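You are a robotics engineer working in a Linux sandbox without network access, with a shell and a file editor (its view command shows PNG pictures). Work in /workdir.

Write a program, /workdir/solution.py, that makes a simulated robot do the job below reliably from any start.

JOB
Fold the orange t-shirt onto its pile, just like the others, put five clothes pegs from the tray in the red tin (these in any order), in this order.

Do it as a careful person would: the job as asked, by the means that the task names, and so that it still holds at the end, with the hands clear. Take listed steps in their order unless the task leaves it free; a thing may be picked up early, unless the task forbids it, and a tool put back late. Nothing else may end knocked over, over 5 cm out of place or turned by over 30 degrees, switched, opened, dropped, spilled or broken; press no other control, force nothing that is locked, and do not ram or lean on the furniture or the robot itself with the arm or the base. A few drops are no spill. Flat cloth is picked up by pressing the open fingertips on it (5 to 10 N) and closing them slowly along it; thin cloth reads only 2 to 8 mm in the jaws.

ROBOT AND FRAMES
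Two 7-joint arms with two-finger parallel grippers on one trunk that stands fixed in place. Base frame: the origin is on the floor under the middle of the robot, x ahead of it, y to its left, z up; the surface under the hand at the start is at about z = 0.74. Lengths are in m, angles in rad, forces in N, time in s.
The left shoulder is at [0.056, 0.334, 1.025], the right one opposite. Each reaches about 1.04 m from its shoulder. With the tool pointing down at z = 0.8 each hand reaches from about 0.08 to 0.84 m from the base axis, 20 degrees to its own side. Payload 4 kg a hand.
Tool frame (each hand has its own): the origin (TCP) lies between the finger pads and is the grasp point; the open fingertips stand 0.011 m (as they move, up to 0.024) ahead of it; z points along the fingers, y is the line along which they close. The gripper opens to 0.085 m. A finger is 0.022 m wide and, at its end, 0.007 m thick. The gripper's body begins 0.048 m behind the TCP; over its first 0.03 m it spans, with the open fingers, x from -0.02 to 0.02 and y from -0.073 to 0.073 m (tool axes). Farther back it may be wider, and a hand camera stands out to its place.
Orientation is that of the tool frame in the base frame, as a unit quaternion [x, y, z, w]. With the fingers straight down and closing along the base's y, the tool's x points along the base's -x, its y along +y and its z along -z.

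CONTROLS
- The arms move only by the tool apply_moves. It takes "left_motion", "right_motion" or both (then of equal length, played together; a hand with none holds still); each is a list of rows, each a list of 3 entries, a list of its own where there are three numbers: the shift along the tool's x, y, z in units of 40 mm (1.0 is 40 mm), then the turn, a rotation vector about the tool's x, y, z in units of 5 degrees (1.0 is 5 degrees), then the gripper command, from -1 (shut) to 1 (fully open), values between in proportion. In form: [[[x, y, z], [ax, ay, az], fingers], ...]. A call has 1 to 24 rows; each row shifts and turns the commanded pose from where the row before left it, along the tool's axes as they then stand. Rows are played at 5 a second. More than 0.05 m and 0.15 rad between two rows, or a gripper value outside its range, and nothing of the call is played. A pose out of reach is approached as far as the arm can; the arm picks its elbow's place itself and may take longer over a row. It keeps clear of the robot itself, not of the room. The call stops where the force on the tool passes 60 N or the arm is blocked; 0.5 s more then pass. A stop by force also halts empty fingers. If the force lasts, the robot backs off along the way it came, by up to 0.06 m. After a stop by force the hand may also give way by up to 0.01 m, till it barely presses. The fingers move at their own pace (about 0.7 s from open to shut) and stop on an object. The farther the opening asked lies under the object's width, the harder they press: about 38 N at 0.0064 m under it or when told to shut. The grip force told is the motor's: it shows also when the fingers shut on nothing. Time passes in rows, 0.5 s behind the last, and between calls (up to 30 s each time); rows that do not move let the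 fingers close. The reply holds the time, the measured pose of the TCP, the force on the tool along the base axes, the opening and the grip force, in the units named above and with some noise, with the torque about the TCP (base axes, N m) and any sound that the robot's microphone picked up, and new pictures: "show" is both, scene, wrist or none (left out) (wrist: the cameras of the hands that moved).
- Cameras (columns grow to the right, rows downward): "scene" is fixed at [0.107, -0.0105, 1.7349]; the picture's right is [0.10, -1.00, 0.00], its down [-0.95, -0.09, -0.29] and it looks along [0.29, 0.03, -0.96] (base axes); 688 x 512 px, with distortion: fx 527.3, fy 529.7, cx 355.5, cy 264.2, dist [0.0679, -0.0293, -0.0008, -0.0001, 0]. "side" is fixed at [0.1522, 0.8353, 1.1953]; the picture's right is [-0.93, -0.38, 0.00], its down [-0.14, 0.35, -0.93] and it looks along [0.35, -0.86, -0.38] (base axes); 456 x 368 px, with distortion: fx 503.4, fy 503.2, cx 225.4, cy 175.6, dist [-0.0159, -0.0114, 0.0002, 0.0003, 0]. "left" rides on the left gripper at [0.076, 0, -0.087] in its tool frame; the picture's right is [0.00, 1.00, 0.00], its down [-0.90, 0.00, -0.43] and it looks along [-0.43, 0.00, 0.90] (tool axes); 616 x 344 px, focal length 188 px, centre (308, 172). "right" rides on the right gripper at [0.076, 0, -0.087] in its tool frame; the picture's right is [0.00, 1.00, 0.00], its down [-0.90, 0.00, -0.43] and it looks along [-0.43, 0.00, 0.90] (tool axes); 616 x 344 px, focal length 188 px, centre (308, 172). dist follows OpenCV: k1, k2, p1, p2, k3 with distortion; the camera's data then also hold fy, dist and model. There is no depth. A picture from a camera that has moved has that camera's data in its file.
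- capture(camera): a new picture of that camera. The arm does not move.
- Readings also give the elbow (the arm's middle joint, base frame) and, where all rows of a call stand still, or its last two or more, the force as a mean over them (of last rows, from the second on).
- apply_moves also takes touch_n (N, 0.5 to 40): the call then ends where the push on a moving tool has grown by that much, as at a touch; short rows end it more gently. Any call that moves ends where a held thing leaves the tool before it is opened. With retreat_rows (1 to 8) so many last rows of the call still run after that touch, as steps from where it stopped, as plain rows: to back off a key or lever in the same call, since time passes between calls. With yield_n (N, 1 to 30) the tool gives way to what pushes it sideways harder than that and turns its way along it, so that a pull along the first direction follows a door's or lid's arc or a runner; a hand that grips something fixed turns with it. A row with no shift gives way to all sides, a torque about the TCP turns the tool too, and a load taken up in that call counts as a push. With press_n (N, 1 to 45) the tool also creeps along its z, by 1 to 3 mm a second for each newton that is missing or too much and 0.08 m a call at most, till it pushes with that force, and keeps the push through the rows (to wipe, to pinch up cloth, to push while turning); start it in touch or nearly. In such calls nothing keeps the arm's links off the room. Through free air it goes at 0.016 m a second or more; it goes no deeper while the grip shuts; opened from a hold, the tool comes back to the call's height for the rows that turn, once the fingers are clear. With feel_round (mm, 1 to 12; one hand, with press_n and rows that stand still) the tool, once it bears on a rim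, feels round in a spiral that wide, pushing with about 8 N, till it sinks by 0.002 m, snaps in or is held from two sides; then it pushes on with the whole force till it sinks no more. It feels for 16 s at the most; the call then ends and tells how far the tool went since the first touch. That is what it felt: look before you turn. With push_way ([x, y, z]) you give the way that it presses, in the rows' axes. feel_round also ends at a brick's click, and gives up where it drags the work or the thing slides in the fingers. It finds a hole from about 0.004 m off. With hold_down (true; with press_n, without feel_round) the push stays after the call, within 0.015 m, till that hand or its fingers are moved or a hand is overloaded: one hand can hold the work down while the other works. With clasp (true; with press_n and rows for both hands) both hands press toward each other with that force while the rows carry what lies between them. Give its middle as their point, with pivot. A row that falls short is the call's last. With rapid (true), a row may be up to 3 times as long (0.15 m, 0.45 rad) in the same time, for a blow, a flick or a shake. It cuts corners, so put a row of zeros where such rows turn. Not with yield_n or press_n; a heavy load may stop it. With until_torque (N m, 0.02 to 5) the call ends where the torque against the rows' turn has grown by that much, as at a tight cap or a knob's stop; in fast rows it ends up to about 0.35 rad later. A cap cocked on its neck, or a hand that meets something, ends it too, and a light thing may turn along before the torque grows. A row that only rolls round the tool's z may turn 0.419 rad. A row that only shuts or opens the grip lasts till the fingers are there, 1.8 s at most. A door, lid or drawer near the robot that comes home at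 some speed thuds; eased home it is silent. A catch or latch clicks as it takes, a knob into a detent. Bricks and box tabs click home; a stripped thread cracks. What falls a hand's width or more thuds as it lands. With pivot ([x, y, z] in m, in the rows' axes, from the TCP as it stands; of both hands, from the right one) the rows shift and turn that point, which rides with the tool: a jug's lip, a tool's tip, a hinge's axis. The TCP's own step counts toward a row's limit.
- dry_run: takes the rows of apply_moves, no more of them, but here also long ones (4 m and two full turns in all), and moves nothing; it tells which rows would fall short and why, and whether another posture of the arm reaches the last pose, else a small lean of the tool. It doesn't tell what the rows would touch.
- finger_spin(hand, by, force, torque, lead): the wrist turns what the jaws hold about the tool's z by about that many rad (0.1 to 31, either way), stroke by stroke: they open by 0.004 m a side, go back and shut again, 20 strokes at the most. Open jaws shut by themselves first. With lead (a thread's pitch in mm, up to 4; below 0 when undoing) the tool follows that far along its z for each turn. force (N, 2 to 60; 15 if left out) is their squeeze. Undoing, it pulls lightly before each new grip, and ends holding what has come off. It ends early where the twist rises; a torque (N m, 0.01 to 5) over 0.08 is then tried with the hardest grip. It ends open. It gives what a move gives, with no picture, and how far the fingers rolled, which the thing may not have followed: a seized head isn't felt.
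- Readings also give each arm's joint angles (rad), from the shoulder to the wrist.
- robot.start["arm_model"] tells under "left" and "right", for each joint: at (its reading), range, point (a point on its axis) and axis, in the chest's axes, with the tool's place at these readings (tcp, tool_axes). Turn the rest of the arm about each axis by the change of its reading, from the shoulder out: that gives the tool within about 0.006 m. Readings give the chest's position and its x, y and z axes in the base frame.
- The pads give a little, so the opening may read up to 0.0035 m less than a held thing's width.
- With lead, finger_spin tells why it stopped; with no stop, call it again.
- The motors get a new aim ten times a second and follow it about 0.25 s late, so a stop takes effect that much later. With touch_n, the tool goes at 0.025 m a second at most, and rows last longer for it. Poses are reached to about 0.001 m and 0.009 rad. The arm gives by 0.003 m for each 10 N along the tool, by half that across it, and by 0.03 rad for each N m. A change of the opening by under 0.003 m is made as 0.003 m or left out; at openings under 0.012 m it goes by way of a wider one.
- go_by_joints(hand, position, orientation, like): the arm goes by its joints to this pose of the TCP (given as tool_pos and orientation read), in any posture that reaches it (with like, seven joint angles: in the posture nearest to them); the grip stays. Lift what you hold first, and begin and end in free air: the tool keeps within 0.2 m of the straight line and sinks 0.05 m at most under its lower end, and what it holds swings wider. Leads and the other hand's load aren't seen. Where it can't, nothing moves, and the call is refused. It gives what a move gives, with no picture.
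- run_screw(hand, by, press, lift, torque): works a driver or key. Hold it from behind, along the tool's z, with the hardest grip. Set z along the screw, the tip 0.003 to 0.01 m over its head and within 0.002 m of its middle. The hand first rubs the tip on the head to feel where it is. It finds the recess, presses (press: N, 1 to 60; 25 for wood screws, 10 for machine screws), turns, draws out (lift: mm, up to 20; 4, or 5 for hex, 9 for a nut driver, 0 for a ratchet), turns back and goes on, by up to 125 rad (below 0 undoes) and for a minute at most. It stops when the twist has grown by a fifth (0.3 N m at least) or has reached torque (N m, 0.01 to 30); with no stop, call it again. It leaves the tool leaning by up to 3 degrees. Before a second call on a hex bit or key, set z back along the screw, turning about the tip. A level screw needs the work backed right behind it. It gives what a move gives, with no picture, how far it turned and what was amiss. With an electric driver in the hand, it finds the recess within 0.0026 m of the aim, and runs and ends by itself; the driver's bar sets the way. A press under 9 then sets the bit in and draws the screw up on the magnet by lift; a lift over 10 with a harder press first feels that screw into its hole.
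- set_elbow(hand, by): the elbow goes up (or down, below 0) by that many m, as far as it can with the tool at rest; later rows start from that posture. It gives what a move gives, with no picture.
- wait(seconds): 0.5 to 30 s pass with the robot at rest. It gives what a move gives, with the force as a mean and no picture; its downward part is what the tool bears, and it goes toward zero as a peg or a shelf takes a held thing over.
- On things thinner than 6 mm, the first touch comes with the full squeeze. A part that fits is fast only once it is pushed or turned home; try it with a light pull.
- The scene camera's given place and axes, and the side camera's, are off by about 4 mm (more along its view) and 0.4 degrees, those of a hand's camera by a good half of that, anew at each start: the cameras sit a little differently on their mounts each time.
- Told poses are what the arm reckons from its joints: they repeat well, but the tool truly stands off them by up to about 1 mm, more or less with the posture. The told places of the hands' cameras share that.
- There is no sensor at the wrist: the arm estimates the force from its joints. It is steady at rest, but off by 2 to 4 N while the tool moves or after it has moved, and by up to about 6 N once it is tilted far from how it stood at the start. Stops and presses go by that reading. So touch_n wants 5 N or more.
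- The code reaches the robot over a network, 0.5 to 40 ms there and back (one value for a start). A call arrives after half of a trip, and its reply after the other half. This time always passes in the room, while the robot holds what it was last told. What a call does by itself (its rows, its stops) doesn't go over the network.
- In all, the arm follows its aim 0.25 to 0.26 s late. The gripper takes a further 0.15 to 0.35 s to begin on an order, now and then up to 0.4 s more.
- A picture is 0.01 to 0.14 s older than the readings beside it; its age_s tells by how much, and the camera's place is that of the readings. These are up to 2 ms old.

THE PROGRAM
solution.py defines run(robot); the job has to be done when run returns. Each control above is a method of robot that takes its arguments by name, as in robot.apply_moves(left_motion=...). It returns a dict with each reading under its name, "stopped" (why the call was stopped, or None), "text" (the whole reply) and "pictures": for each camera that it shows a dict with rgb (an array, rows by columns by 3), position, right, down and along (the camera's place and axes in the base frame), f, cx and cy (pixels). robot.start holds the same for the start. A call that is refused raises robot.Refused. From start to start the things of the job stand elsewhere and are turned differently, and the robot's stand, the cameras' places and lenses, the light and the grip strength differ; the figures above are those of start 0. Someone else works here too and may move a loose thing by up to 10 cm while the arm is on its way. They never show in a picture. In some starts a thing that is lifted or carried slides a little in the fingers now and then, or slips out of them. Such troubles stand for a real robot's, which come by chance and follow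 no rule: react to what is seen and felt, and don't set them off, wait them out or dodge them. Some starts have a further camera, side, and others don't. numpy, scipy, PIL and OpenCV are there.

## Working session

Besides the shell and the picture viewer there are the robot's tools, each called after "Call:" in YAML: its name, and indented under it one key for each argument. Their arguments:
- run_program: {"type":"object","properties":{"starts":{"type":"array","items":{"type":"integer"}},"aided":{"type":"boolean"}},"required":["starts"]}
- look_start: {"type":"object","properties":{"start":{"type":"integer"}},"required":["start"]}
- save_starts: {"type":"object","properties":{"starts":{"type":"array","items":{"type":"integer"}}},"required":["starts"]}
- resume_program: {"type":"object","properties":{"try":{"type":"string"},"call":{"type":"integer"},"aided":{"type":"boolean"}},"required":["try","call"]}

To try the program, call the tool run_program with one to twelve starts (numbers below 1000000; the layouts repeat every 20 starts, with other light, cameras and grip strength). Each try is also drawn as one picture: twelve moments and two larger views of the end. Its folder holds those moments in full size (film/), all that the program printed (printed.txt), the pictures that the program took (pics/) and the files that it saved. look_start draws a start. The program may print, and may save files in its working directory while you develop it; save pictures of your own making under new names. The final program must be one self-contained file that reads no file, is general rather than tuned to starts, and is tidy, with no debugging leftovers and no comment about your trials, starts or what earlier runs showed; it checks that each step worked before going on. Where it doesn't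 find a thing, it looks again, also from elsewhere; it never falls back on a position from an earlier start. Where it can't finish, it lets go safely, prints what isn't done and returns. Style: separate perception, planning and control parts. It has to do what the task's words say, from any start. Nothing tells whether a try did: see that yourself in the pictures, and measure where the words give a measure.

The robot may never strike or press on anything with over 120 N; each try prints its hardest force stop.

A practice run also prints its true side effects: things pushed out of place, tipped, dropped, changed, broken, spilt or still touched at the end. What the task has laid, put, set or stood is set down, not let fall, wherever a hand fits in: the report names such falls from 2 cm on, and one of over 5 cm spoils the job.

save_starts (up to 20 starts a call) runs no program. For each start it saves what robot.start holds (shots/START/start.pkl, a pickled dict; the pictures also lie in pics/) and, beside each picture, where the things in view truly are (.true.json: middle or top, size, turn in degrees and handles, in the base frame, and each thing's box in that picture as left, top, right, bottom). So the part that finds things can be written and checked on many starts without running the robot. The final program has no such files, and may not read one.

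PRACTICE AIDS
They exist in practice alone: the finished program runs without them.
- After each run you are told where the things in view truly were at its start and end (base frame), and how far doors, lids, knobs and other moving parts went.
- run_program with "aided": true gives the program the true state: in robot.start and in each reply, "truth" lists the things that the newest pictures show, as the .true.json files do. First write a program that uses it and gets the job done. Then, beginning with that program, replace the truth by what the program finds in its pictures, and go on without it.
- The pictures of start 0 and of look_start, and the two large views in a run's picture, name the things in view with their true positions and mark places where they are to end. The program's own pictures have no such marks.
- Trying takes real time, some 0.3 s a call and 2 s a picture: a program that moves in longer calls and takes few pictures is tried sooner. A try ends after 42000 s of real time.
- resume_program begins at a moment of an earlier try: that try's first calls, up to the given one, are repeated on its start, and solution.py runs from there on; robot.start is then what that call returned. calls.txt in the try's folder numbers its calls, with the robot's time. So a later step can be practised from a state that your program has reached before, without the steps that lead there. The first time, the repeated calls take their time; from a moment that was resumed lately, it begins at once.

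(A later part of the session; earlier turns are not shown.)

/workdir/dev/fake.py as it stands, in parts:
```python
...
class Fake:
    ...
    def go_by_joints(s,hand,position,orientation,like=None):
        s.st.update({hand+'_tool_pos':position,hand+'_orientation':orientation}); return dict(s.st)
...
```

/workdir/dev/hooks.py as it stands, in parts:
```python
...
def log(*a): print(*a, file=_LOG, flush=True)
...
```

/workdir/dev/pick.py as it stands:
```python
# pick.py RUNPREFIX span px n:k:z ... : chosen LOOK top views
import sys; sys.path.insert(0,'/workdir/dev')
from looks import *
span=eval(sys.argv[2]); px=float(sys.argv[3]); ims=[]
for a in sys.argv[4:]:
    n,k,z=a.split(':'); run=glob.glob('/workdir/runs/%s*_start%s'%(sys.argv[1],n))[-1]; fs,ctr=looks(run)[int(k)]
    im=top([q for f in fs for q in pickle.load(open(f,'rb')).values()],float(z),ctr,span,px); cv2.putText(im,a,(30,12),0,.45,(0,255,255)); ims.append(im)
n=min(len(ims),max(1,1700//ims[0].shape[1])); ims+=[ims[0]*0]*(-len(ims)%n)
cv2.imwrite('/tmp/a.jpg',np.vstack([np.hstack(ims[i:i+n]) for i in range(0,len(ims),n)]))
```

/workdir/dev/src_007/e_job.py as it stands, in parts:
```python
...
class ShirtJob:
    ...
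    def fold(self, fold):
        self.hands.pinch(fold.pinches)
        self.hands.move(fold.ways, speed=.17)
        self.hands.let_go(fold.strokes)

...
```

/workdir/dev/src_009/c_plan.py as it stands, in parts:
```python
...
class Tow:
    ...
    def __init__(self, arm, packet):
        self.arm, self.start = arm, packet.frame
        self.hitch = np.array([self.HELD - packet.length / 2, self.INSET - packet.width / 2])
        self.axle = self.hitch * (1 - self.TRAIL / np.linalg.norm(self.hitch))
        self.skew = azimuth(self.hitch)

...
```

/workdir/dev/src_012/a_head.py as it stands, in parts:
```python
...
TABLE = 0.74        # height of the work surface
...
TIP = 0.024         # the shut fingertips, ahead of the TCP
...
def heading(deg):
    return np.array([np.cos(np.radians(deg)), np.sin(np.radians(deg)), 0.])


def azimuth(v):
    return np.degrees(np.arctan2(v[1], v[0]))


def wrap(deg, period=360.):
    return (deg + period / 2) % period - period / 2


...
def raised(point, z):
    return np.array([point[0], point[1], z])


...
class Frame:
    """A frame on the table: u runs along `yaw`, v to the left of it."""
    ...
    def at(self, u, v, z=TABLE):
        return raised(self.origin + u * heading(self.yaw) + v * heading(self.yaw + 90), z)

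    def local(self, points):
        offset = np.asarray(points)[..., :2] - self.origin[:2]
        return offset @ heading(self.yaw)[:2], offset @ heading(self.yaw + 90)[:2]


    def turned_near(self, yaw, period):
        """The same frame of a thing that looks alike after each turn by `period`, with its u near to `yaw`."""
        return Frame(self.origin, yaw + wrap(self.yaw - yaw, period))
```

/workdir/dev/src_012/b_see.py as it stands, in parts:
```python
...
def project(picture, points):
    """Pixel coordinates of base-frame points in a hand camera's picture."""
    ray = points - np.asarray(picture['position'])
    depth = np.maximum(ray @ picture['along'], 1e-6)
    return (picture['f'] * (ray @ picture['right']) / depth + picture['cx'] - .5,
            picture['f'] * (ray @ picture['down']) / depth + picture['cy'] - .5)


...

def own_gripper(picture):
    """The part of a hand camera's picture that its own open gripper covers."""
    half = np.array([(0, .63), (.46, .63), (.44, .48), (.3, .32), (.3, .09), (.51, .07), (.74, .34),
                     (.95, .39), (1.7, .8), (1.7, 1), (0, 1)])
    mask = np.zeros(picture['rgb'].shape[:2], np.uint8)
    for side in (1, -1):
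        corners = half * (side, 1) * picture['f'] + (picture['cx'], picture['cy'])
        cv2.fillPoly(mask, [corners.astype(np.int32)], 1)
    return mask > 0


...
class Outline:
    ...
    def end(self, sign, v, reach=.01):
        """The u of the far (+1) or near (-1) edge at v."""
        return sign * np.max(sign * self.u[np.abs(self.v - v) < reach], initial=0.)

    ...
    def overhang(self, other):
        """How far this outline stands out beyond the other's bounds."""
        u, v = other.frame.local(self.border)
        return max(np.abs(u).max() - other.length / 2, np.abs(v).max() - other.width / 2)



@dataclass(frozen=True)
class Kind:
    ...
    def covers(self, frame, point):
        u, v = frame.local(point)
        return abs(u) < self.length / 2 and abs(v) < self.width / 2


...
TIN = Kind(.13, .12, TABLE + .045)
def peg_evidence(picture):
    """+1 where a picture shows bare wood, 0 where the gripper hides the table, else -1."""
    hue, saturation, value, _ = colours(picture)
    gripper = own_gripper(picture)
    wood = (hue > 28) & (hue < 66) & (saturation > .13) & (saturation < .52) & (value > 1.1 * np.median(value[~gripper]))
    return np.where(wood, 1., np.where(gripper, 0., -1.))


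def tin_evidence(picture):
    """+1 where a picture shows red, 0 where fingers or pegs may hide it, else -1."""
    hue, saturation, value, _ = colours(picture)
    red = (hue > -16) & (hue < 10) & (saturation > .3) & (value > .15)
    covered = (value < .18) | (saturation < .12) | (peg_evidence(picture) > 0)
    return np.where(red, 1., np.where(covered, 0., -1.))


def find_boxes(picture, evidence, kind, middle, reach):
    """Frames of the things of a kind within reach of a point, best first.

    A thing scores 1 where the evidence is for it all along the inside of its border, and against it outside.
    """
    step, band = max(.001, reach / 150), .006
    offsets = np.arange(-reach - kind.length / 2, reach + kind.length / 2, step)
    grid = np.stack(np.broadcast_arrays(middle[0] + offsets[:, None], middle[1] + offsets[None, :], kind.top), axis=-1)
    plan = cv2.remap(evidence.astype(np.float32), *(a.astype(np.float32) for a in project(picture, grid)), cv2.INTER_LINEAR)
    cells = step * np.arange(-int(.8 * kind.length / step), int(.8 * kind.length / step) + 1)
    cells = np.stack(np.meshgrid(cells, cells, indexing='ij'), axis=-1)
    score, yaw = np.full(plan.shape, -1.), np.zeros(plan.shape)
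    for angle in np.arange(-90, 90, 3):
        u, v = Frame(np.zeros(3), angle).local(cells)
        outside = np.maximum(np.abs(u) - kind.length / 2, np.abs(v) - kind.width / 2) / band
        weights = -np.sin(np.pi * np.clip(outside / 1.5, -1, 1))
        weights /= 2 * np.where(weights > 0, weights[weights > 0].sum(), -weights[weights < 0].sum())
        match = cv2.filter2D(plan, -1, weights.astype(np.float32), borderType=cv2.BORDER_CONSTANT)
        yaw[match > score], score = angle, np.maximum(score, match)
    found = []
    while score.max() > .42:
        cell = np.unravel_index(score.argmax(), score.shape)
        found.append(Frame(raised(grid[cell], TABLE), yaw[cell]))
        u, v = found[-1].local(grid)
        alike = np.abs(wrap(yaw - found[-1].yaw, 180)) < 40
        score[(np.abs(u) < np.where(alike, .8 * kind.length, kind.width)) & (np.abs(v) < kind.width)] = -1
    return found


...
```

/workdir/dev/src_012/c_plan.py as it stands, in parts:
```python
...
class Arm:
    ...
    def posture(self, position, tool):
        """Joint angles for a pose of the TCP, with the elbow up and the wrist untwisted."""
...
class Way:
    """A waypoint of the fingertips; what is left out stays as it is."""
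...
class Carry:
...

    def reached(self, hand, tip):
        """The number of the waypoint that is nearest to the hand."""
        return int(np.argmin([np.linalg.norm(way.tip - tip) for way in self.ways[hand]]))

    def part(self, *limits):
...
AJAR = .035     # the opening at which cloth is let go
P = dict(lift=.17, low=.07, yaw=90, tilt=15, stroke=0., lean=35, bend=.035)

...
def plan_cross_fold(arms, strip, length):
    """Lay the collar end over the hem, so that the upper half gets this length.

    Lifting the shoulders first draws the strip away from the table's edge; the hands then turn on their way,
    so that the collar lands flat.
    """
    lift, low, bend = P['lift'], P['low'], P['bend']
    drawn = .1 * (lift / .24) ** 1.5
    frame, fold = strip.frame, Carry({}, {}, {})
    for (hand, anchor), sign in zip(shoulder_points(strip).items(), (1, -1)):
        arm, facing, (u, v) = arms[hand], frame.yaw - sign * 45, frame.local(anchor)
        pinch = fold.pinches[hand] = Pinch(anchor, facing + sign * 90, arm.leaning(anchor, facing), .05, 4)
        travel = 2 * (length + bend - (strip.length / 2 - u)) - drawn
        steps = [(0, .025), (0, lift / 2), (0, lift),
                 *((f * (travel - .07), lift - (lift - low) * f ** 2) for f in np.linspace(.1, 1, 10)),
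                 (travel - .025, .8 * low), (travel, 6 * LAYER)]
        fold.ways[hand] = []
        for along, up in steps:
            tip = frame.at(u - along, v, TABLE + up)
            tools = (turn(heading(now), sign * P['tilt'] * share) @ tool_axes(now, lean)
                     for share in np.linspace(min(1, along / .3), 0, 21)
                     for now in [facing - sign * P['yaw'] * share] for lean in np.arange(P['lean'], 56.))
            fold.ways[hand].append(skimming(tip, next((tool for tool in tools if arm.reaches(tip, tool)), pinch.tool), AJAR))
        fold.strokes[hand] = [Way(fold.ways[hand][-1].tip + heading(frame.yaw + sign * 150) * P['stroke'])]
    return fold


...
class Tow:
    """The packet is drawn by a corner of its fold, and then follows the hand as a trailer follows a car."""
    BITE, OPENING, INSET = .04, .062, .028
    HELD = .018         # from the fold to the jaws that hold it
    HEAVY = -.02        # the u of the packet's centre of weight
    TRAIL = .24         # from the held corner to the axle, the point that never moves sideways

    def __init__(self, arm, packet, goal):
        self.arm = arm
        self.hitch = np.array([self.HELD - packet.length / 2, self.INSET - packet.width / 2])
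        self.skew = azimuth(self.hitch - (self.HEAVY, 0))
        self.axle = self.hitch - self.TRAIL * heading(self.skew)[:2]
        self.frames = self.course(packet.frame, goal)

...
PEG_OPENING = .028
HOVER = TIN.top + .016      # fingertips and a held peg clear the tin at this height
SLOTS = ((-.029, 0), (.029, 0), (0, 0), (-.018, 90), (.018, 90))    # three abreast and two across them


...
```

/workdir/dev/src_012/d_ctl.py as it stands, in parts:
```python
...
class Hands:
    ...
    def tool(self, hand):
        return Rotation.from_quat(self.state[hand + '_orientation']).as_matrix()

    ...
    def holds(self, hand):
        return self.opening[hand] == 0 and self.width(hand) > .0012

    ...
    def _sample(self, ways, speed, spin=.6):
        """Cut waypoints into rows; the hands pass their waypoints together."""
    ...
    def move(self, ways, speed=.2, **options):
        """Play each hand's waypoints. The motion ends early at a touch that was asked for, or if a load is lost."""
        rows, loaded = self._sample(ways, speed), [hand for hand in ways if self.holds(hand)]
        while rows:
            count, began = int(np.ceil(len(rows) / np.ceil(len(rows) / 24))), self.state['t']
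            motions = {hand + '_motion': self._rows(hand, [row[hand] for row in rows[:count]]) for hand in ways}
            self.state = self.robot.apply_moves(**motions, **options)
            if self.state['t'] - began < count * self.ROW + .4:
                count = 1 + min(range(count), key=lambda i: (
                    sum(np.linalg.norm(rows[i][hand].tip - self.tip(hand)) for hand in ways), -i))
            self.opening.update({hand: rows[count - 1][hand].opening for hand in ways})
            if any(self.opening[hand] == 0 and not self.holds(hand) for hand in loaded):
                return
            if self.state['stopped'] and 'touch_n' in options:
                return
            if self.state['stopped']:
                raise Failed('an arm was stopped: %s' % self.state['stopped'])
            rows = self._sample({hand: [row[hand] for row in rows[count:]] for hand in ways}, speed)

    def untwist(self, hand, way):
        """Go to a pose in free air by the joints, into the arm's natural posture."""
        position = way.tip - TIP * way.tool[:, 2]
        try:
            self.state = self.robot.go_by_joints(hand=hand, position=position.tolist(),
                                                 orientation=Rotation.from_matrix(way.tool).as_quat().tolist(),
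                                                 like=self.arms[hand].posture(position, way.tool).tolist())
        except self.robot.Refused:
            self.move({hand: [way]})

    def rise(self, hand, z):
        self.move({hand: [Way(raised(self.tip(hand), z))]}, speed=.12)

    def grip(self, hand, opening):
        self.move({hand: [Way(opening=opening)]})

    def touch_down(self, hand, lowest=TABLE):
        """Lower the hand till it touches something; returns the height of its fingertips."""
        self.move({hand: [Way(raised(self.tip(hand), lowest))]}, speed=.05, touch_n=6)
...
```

```bash
cd /workdir; python3 dev/pick.py 012 "(.44,.36)" .0011 0:4:.76 3:5:.76 4:5:.76 6:5:.76 7:5:.76 8:4:.76 13:4:.76 15:4:.76 17:4:.76 19:5:.76; for n in 0 3 4 6 7 8 13 15 17 19; do echo $n; grep -A1 LOOK runs/012_start$n/log.txt | grep truth | tail -n +3 | cut -c1-150 | grep -v ' 0\.[6-9][0-9]*$' | head -4| tail -3; done
```

```text
0
   truth [[0.254, -0.274, 0.761], [0.257, -0.119, 0.759], [0.758, -0.264, 0.75], [0.778, -0.15, 0.765]] [0.909, -0.202, 0.742] 0.771 0.54
   truth [[0.282, -0.273, 0.757], [0.286, -0.12, 0.75], [0.35, -0.254, 0.775], [0.417, -0.218, 0.745]] [0.243, -0.192, 0.742] 0.786 0.27
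3
   truth [[0.275, -0.318, 0.761], [0.273, -0.182, 0.757], [0.79, -0.322, 0.756], [0.793, -0.174, 0.758]] [0.932, -0.247, 0.742] 0.779 0.52
   truth [[0.289, -0.319, 0.753], [0.286, -0.178, 0.749], [0.368, -0.308, 0.765], [0.425, -0.229, 0.745]] [0.257, -0.236, 0.742] 0.788 0.26
   truth [[0.832, -0.28, 0.753], [0.945, -0.373, 0.751], [0.789, -0.35, 0.766], [0.812, -0.444, 0.745]] [0.922, -0.305, 0.742] 0.78 0.27
4
   truth [[0.283, -0.311, 0.765], [0.292, -0.188, 0.769], [0.797, -0.321, 0.752], [0.807, -0.173, 0.755]] [0.941, -0.25, 0.742] 0.772 0.53
   truth [[0.313, -0.31, 0.762], [0.308, -0.191, 0.749], [0.382, -0.297, 0.776], [0.45, -0.254, 0.76]] [0.266, -0.247, 0.742] 0.785 0.28
   truth [[0.804, -0.283, 0.761], [0.903, -0.357, 0.751], [0.771, -0.346, 0.776], [0.763, -0.425, 0.761]] [0.885, -0.286, 0.742] 0.785 0.28
6
   truth [[0.317, -0.163, 0.751], [0.322, -0.033, 0.758], [0.835, -0.164, 0.758], [0.841, -0.05, 0.77]] [0.977, -0.103, 0.742] 0.779 0.53
   truth [[0.369, -0.172, 0.748], [0.377, -0.029, 0.75], [0.439, -0.156, 0.762], [0.514, -0.137, 0.762]] [0.316, -0.106, 0.742] 0.786 0.27
   truth [[0.772, -0.102, 0.748], [0.893, -0.187, 0.749], [0.75, -0.171, 0.763], [0.728, -0.247, 0.761]] [0.86, -0.094, 0.742] 0.784 0.28
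7
   truth [[0.299, -0.281, 0.754], [0.31, -0.14, 0.76], [0.817, -0.274, 0.759], [0.822, -0.123, 0.76]] [0.961, -0.199, 0.742] 0.772 0.53
   truth [[0.275, -0.284, 0.753], [0.285, -0.142, 0.76], [0.794, -0.272, 0.758], [0.797, -0.122, 0.76]] [0.937, -0.197, 0.742] 0.772 0.53
   truth [[0.313, -0.288, 0.752], [0.319, -0.151, 0.751], [0.388, -0.272, 0.766], [0.466, -0.229, 0.754]] [0.263, -0.206, 0.742] 0.785 0.27
8
   truth [[0.295, -0.18, 0.753], [0.299, -0.022, 0.754], [0.351, -0.164, 0.769], [0.413, -0.114, 0.745]] [0.24, -0.094, 0.742] 0.782 0.28
   truth [[0.752, -0.094, 0.751], [0.87, -0.212, 0.751], [0.727, -0.147, 0.768], [0.724, -0.227, 0.745]] [0.856, -0.105, 0.742] 0.781 0.29
   truth [[0.533, -0.442, 0.789], [0.536, -0.617, 0.789], [0.476, -0.468, 0.807], [0.42, -0.523, 0.784]] [0.594, -0.531, 0.781] 0.818 0.29
13
   truth [[0.285, -0.291, 0.758], [0.286, -0.133, 0.754], [0.348, -0.263, 0.75], [0.39, -0.227, 0.751]] [0.22, -0.202, 0.742] 0.778 0.28
   truth [[0.729, -0.209, 0.759], [0.847, -0.32, 0.753], [0.707, -0.273, 0.75], [0.706, -0.328, 0.75]] [0.842, -0.222, 0.742] 0.779 0.29
   truth [[0.531, -0.563, 0.795], [0.542, -0.732, 0.79], [0.47, -0.601, 0.789], [0.433, -0.636, 0.787]] [0.598, -0.67, 0.781] 0.815 0.29
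15
   truth [[0.26, -0.24, 0.767], [0.26, -0.099, 0.764], [0.776, -0.223, 0.761], [0.774, -0.12, 0.763]] [0.911, -0.158, 0.742] 0.776 0.53
   truth [[0.248, -0.237, 0.758], [0.254, -0.091, 0.755], [0.33, -0.237, 0.759], [0.341, -0.13, 0.745]] [0.255, -0.159, 0.748] 0.78 0.27
17
   truth [[0.281, -0.282, 0.747], [0.292, -0.17, 0.758], [0.342, -0.298, 0.76], [0.352, -0.192, 0.745]] [0.223, -0.243, 0.742] 0.779 0.27
   truth [[0.794, -0.293, 0.747], [0.879, -0.382, 0.758], [0.744, -0.335, 0.76], [0.823, -0.405, 0.745]] [0.872, -0.267, 0.742] 0.777 0.28
   truth [[0.585, -0.672, 0.786], [0.59, -0.805, 0.791], [0.519, -0.675, 0.801], [0.534, -0.774, 0.784]] [0.656, -0.727, 0.781] 0.815 0.28
19
   truth [[0.301, -0.257, 0.761], [0.3, -0.137, 0.763], [0.813, -0.222, 0.753], [0.812, -0.132, 0.766]] [0.956, -0.192, 0.742] 0.785 0.54
   truth [[0.37, -0.255, 0.754], [0.364, -0.133, 0.753], [0.478, -0.176, 0.745], [0.503, -0.256, 0.749]] [0.285, -0.192, 0.74] 0.782 0.29
   truth [[0.847, -0.242, 0.753], [0.936, -0.327, 0.755], [0.827, -0.374, 0.745], [0.752, -0.334, 0.749]] [0.954, -0.234, 0.742] 0.781 0.3
```

View /tmp/a.jpg

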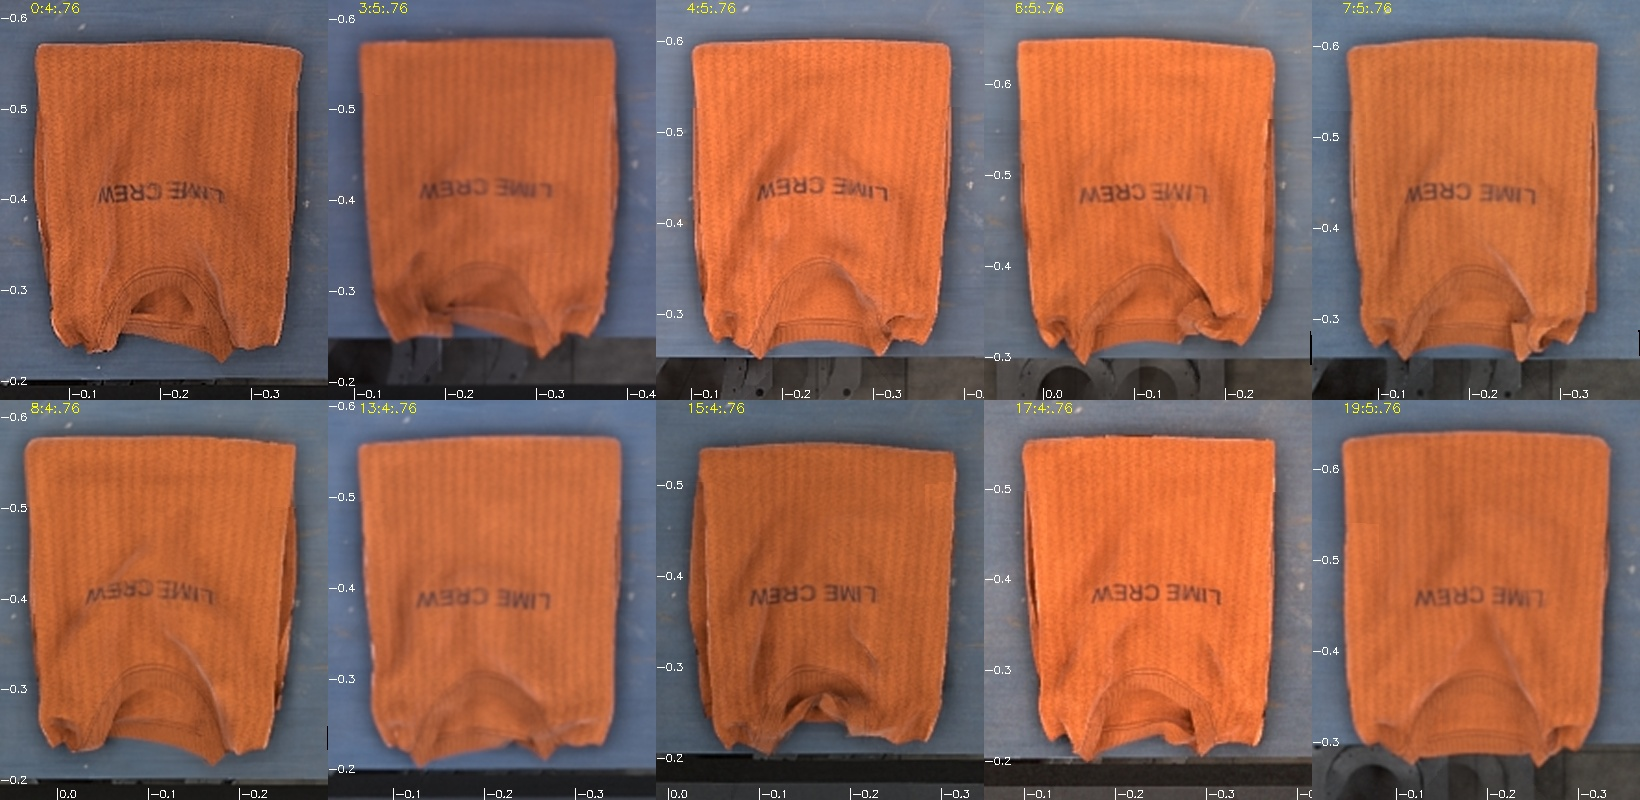

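```bash
cd /workdir; ls runs/012_start4/film runs/012_start4/*.pkl | tr '\n' ' '; python3 - <<'E'
import pickle,cv2,numpy as np,glob
ims=[]
for n in (4,8,13,19):
    f=sorted(glob.glob('runs/012_start%d/snap_*_down.pkl'%n))[-1]; P=pickle.load(open(f,'rb'))
    L=sorted(glob.glob('runs/012_start%d/snap_*_look.pkl'%n))[-1]; Q=pickle.load(open(L,'rb'))
    s=P.get('side'); s=cv2.resize(s['rgb'],(426,344)) if s else np.zeros((344,426,3),'u1')
    ims.append(np.hstack([P['right']['rgb'],Q['right']['rgb'],s])[...,::-1])
cv2.imwrite('/tmp/a.jpg',np.vstack(ims))
E
for n in 3 4 6 8 13 17 19; do grep truth runs/012_start$n/log.txt | tail -2 | awk '{print $(NF-1)}' | tr '\n' ' '; done
```

```text
runs/012_start4/snap_00_look.pkl runs/012_start4/snap_01_look.pkl runs/012_start4/snap_02_look.pkl runs/012_start4/snap_03_look.pkl runs/012_start4/snap_04_look.pkl runs/012_start4/snap_05_look.pkl runs/012_start4/snap_06_look.pkl runs/012_start4/snap_07_look.pkl runs/012_start4/snap_08_pinch.pkl runs/012_start4/snap_09_down.pkl runs/012_start4/snap_10_look.pkl runs/012_start4/snap_11_look.pkl runs/012_start4/snap_12_look.pkl runs/012_start4/snap_13_pinch.pkl runs/012_start4/snap_14_down.pkl runs/012_start4/snap_15_look.pkl runs/012_start4/snap_16_look.pkl runs/012_start4/snap_17_look.pkl runs/012_start4/snap_18_look.pkl runs/012_start4/snap_19_look.pkl runs/012_start4/snap_20_look.pkl runs/012_start4/snap_21_pinch.pkl runs/012_start4/snap_22_down.pkl runs/012_start4/snap_23_look.pkl runs/012_start4/snap_24_look.pkl runs/012_start4/snap_25_look.pkl runs/012_start4/snap_26_pinch.pkl runs/012_start4/snap_27_down.pkl runs/012_start4/snap_28_look.pkl runs/012_start4/snap_29_look.pkl runs/012_start4/snap_30_look.pkl runs/012_start4/snap_31_pinch.pkl runs/012_start4/snap_32_down.pkl runs/012_start4/snap_33_look.pkl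 runs/012_start4/snap_34_look.pkl runs/012_start4/snap_35_look.pkl runs/012_start4/snap_36_peg.pkl runs/012_start4/snap_37_peg.pkl runs/012_start4/snap_38_peg.pkl runs/012_start4/snap_39_peg.pkl runs/012_start4/snap_40_peg.pkl runs/012_start4/snap_41_peg.pkl runs/012_start4/snap_42_peg.pkl runs/012_start4/snap_43_peg.pkl runs/012_start4/snap_44_peg.pkl runs/012_start4/snap_45_peg.pkl runs/012_start4/snap_46_peg.pkl runs/012_start4/snap_47_peg.pkl runs/012_start4/snap_48_peg.pkl runs/012_start4/snap_49_peg.pkl runs/012_start4/snap_50_peg.pkl runs/012_start4/snap_51_peg.pkl runs/012_start4/snap_52_peg.pkl runs/012_start4/snap_53_peg.pkl runs/012_start4/snap_54_peg.pkl runs/012_start4/snap_55_peg.pkl runs/012_start4/snap_56_peg.pkl  runs/012_start4/film: 00_0s.png 01_27s.png 02_47s.png 03_68s.png 04_88s.png 05_111s.png 06_130s.png 07_150s.png 08_176s.png 09_216s.png 10_268s.png 11_319s.png 0.82 0.819 0.824 0.823 0.819 0.819 0.818 0.818 0.814 0.815 0.817 0.815 0.823 0.817 
```

View /tmp/a.jpg

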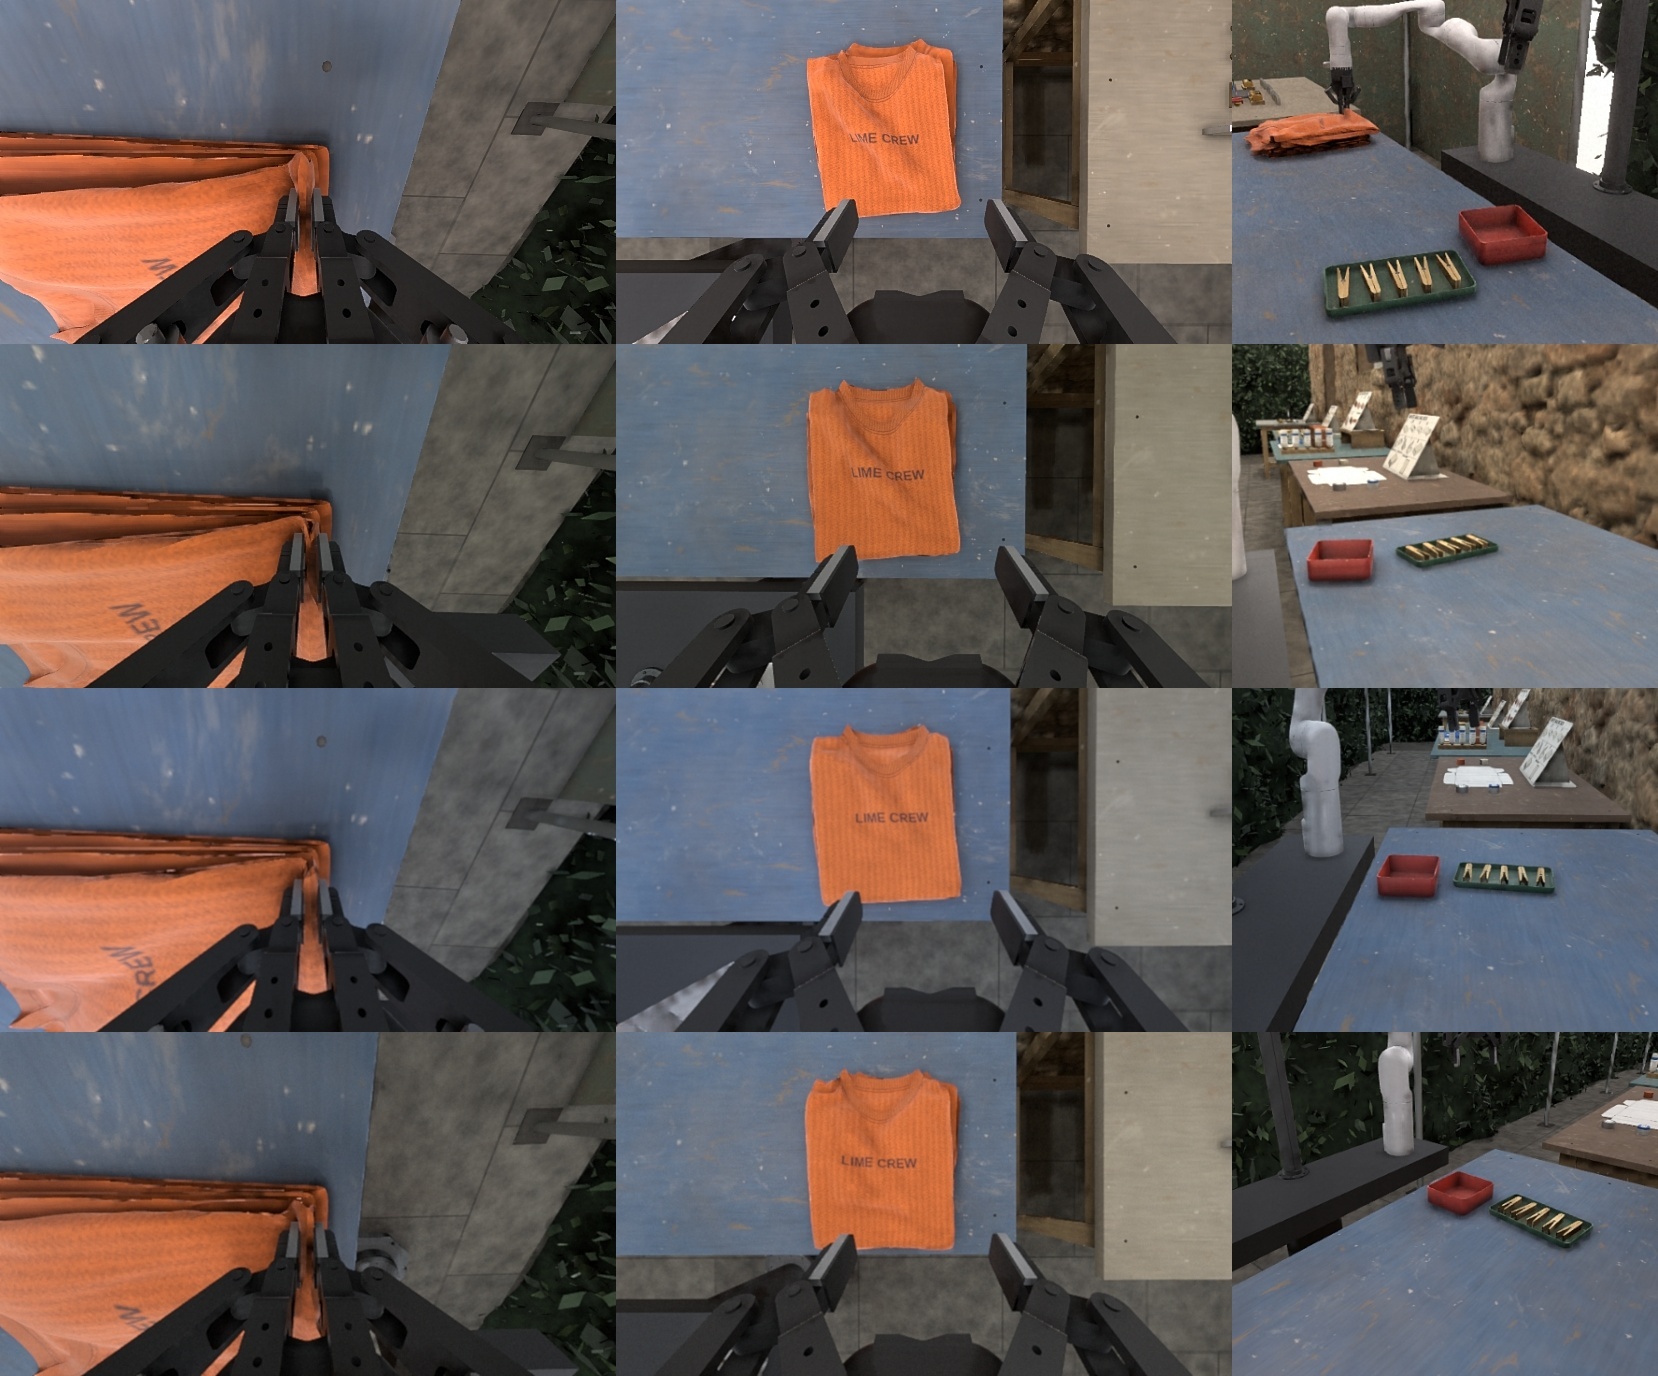

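```bash
cd /workdir; python3 - <<'E'
import re
def sub(f,a,b):
    s=open(f).read(); assert s.count(a)==1,(f,a,s.count(a)); open(f,'w').write(s.replace(a,b))
# --- perception
sub('src/a_head.py',"offset @ heading(self.yaw + 90)[:2]\n\n\n","offset @ heading(self.yaw + 90)[:2]\n\n")
sub('src/a_head.py',"wrap(self.yaw - yaw, period))\n","wrap(self.yaw - yaw, period))\n\n")
sub('src/b_see.py','''def own_gripper(picture):
    """The part of a hand camera's picture that its own open gripper covers."""
    half = np.array([(0, .63), (.46, .63), (.44, .48), (.3, .32), (.3, .09), (.51, .07), (.74, .34),
                     (.95, .39), (1.7, .8), (1.7, 1), (0, 1)])
''','''def own_gripper(picture, wide_open=True):
    """The part of a hand camera's picture that its own gripper covers, wide open or at any opening."""
    inner = [(0, .63), (.46, .63), (.44, .48), (.3, .32), (.3, .09)] if wide_open else [(0, .07)]
    half = np.array([*inner, (.51, .07), (.74, .34), (.95, .39), (1.7, .8), (1.7, 1), (0, 1)])
''')
sub('src/b_see.py','''    covered = (value < .18) | (saturation < .12) | (peg_evidence(picture) > 0)
''','''    covered = own_gripper(picture, wide_open=False) | (peg_evidence(picture) > 0)
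''')
sub('src/b_see.py',"other.width / 2)\n\n\n\n","other.width / 2)\n\n\n")
E
cat > /tmp/tt.py <<'E'
import pickle,cv2,numpy as np,sys,re,glob
exec(open('src/a_head.py').read()+open('src/b_see.py').read().replace("found.append(Frame(raised(grid[cell], TABLE), yaw[cell]))","found.append(Frame(raised(grid[cell], TABLE), yaw[cell])); found[-1].score=score.max()"))
def one(run):
    L=open(run+'/log.txt').read(); out={}
    T=[(float(a)-float(e)/1e3,float(b)-float(f)/1e3) for a,b,e,f in re.findall(r'tin #\d+ \d+/1 \((\S+) (\S+) \S+ e (\S+) (\S+)',L)]
    if not T: return run,{}
    T=np.median(T,0)
    for k in re.findall(r'tin #(\d+)',L):
        p=pickle.load(open(run+'/snap_%02d_peg.pkl'%int(k),'rb'))['left']; z=p['position'][2]
        kind='survey' if z>1.05 else 'high' if z>.96 else 'low'
        if len(out.get(kind,[]))>=5: continue
        F=find_boxes(p,tin_evidence(p),TIN,np.r_[T+((.15,0) if kind=='survey' else 0),0],.33 if kind=='survey' else .14)
        out.setdefault(kind,[]).append((len(F),F[0].score,*(1e3*(F[0].origin[:2]-T))) if F else (0,0,0,0))
    return run,out
from multiprocessing import Pool
with Pool(2) as P:
    for run,o in P.imap(one,sorted(glob.glob('runs/01[012]*'))):
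        if o: print(run[5:],*['| %s n%d-%d s%.2f-%.2f e%.0f'%(k,min(a[0] for a in v),max(a[0] for a in v),min(a[1] for a in v),max(a[1] for a in v),max(np.hypot(a[2],a[3]) for a in v)) for k,v in o.items()])
E
time python3 /tmp/tt.py
```

```text
010_start1 | survey n1-1 s0.72-0.75 e5 | low n1-1 s0.58-0.63 e5
010_start4 | survey n1-1 s0.59-0.61 e21 | low n1-1 s0.56-0.66 e6
010_start7 | survey n1-1 s0.72-0.75 e4 | low n1-1 s0.57-0.60 e4
010_start8 | survey n1-1 s0.58-0.69 e10 | low n1-1 s0.51-0.57 e8
011_start22 | survey n1-1 s0.73-0.74 e3 | low n1-1 s0.53-0.59 e5
011_start25 | survey n1-1 s0.65-0.68 e7 | low n1-1 s0.52-0.60 e4
011_start29 | survey n1-1 s0.57-0.59 e10 | low n1-1 s0.49-0.59 e12
011_start31 | survey n1-1 s0.61-0.68 e11 | low n1-1 s0.53-0.57 e4
011_start32 | survey n1-1 s0.66-0.68 e13 | low n1-1 s0.52-0.63 e8
011_start33 | survey n1-1 s0.66-0.67 e19 | low n1-1 s0.57-0.69 e4
011_start35 | survey n1-1 s0.74-0.85 e8 | low n1-1 s0.55-0.60 e3
011_start36 | survey n1-1 s0.63-0.67 e23 | low n1-1 s0.54-0.67 e4
011_start38 | survey n1-1 s0.81-0.84 e8 | low n1-1 s0.58-0.61 e1
011_start46 | survey n1-1 s0.86-0.88 e2 | low n1-1 s0.50-0.57 e6
012_start13 | survey n1-1 s0.62-0.64 e19 | low n1-1 s0.55-0.67 e3
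012_start17 | survey n1-1 s0.54-0.63 e21 | low n1-1 s0.56-0.58 e5 | high n1-1 s0.69-0.73 e4
012_start19 | survey n1-1 s0.76-0.77 e4 | low n1-1 s0.54-0.57 e4
012_start3 | survey n1-1 s0.65-0.66 e19 | low n1-1 s0.56-0.67 e3
012_start4 | survey n1-1 s0.59-0.63 e19 | low n1-1 s0.56-0.68 e5
012_start6 | survey n1-1 s0.89-0.93 e2 | low n1-1 s0.57-0.59 e4
012_start8 | survey n1-1 s0.63-0.65 e10 | low n1-1 s0.52-0.58 e11
real	0m53.771s
user	1m34.727s
sys	0m6.573s
```

```bash
cd /workdir; python3 - <<'E'
def sub(f,a,b):
    s=open(f).read(); assert s.count(a)==1,(f,a,s.count(a)); open(f,'w').write(s.replace(a,b))
f='src/d_ctl.py'
sub(f,'''        """Play each hand's waypoints. The motion ends early at a touch that was asked for, or if a load is lost."""
        rows, loaded = self._sample(ways, speed), [hand for hand in ways if self.holds(hand)]
        while rows:
''','''        """Play each hand's waypoints; returns whether they were played to their end.

        The motion ends early at a touch that was asked for, if a load is lost, or if an arm keeps falling short.
        """
        rows, loaded = self._sample(ways, speed), [hand for hand in ways if self.holds(hand)]
        for _ in range(len(rows) // 24 + 6):
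''')
sub(f,'''for hand in loaded):
                return
            if self.state['stopped'] and 'touch_n' in options:
                return
''','''for hand in loaded):
                return False
            if self.state['stopped'] and 'touch_n' in options:
                return False
''')
sub(f,'''            rows = self._sample({hand: [row[hand] for row in rows[count:]] for hand in ways}, speed)

    def untwist(self, hand, way):
        """Go to a pose in free air by the joints, into the arm's natural posture."""
        position = way.tip - TIP * way.tool[:, 2]
        try:
            self.state = self.robot.go_by_joints(hand=hand, position=position.tolist(),
                                                 orientation=Rotation.from_matrix(way.tool).as_quat().tolist(),
                                                 like=self.arms[hand].posture(position, way.tool).tolist())
        except self.robot.Refused:
            self.move({hand: [way]})
''','''            rows = self._sample({hand: [row[hand] for row in rows[count:]] for hand in ways}, speed)
            if not rows:
                return True
        return False

    def untwist(self, hand, way):
        """If the arm is far from its natural posture for a pose in free air, take it there by its joints."""
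        position = way.tip - TIP * way.tool[:, 2]
        natural = self.arms[hand].posture(position, way.tool)
        if np.abs(natural - self.state[hand + '_joint angles']).max() > 1.2:
            with suppress(self.robot.Refused):
                self.state = self.robot.go_by_joints(hand=hand, position=position.tolist(), like=natural.tolist(),
                                                     orientation=Rotation.from_matrix(way.tool).as_quat().tolist())

    def travel(self, ways):
        """Take each hand to a pose in free air, and leave its arm untwisted there."""
        self.move({hand: [way] for hand, way in ways.items()})
        for hand, way in ways.items():
            self.untwist(hand, way)
''')
f='src/c_plan.py'
sub(f,'''    HELD = .018         # from the fold to the jaws that hold it
    HEAVY = -.02        # the u of the packet's centre of weight
''','''    HELD = .025         # from the fold to the jaws that hold it
''')
sub(f,"azimuth(self.hitch - (self.HEAVY, 0))","azimuth(self.hitch)")
sub(f,"P = dict(lift=.17, low=.07, yaw=90, tilt=15, stroke=0., lean=35, bend=.035)","P = dict(lift=.2, low=.1, yaw=70, tilt=15, lean=35, bend=.035, spread=0.)")
sub(f,"tip = frame.at(u - along, v, TABLE + up)","tip = frame.at(u - along, v + sign * P['spread'] * along / travel, TABLE + up)")
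sub(f,"        fold.strokes[hand] = [Way(fold.ways[hand][-1].tip + heading(frame.yaw + sign * 150) * P['stroke'])]\n","        fold.strokes[hand] = []\n")
sub(f,'''    def reached(self, hand, tip):
        """The number of the waypoint that is nearest to the hand."""
        return int(np.argmin([np.linalg.norm(way.tip - tip) for way in self.ways[hand]]))
''','''    def remaining(self, tip_of):
        """How many waypoints lie beyond the one that the hands are nearest to."""
        distances = sum(np.array([np.linalg.norm(way.tip - tip_of(hand)) for way in ways]) for hand, ways in self.ways.items())
        return int(np.argmin(distances[::-1]))
''')
sub(f,"HOVER = TIN.top + .016      # fingertips and a held peg clear the tin at this height\n","HOVER = TIN.top + .016      # fingertips and a held peg clear the tin at this height\nOVERLOOK = HOVER + .08      # from here the camera sees all of the tin past the fingers\n")
E
grep -n "joint" shots/0/*.json 2>/dev/null | head -2; python3 -c "
import pickle; s=pickle.load(open('/workdir/shots/0/start.pkl','rb')); print([k for k in s])"
```

```text
['stopped', 'text', 't', 'left_tool_pos', 'left_orientation', 'left_ft_force', 'left_torque', 'left_width', 'left_gripper_force', 'left_joint angles', 'left_elbow', 'right_tool_pos', 'right_orientation', 'right_ft_force', 'right_torque', 'right_width', 'right_gripper_force', 'right_joint angles', 'right_elbow', 'chest position', 'chest axes', 'pictures', 'arm_model']
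```

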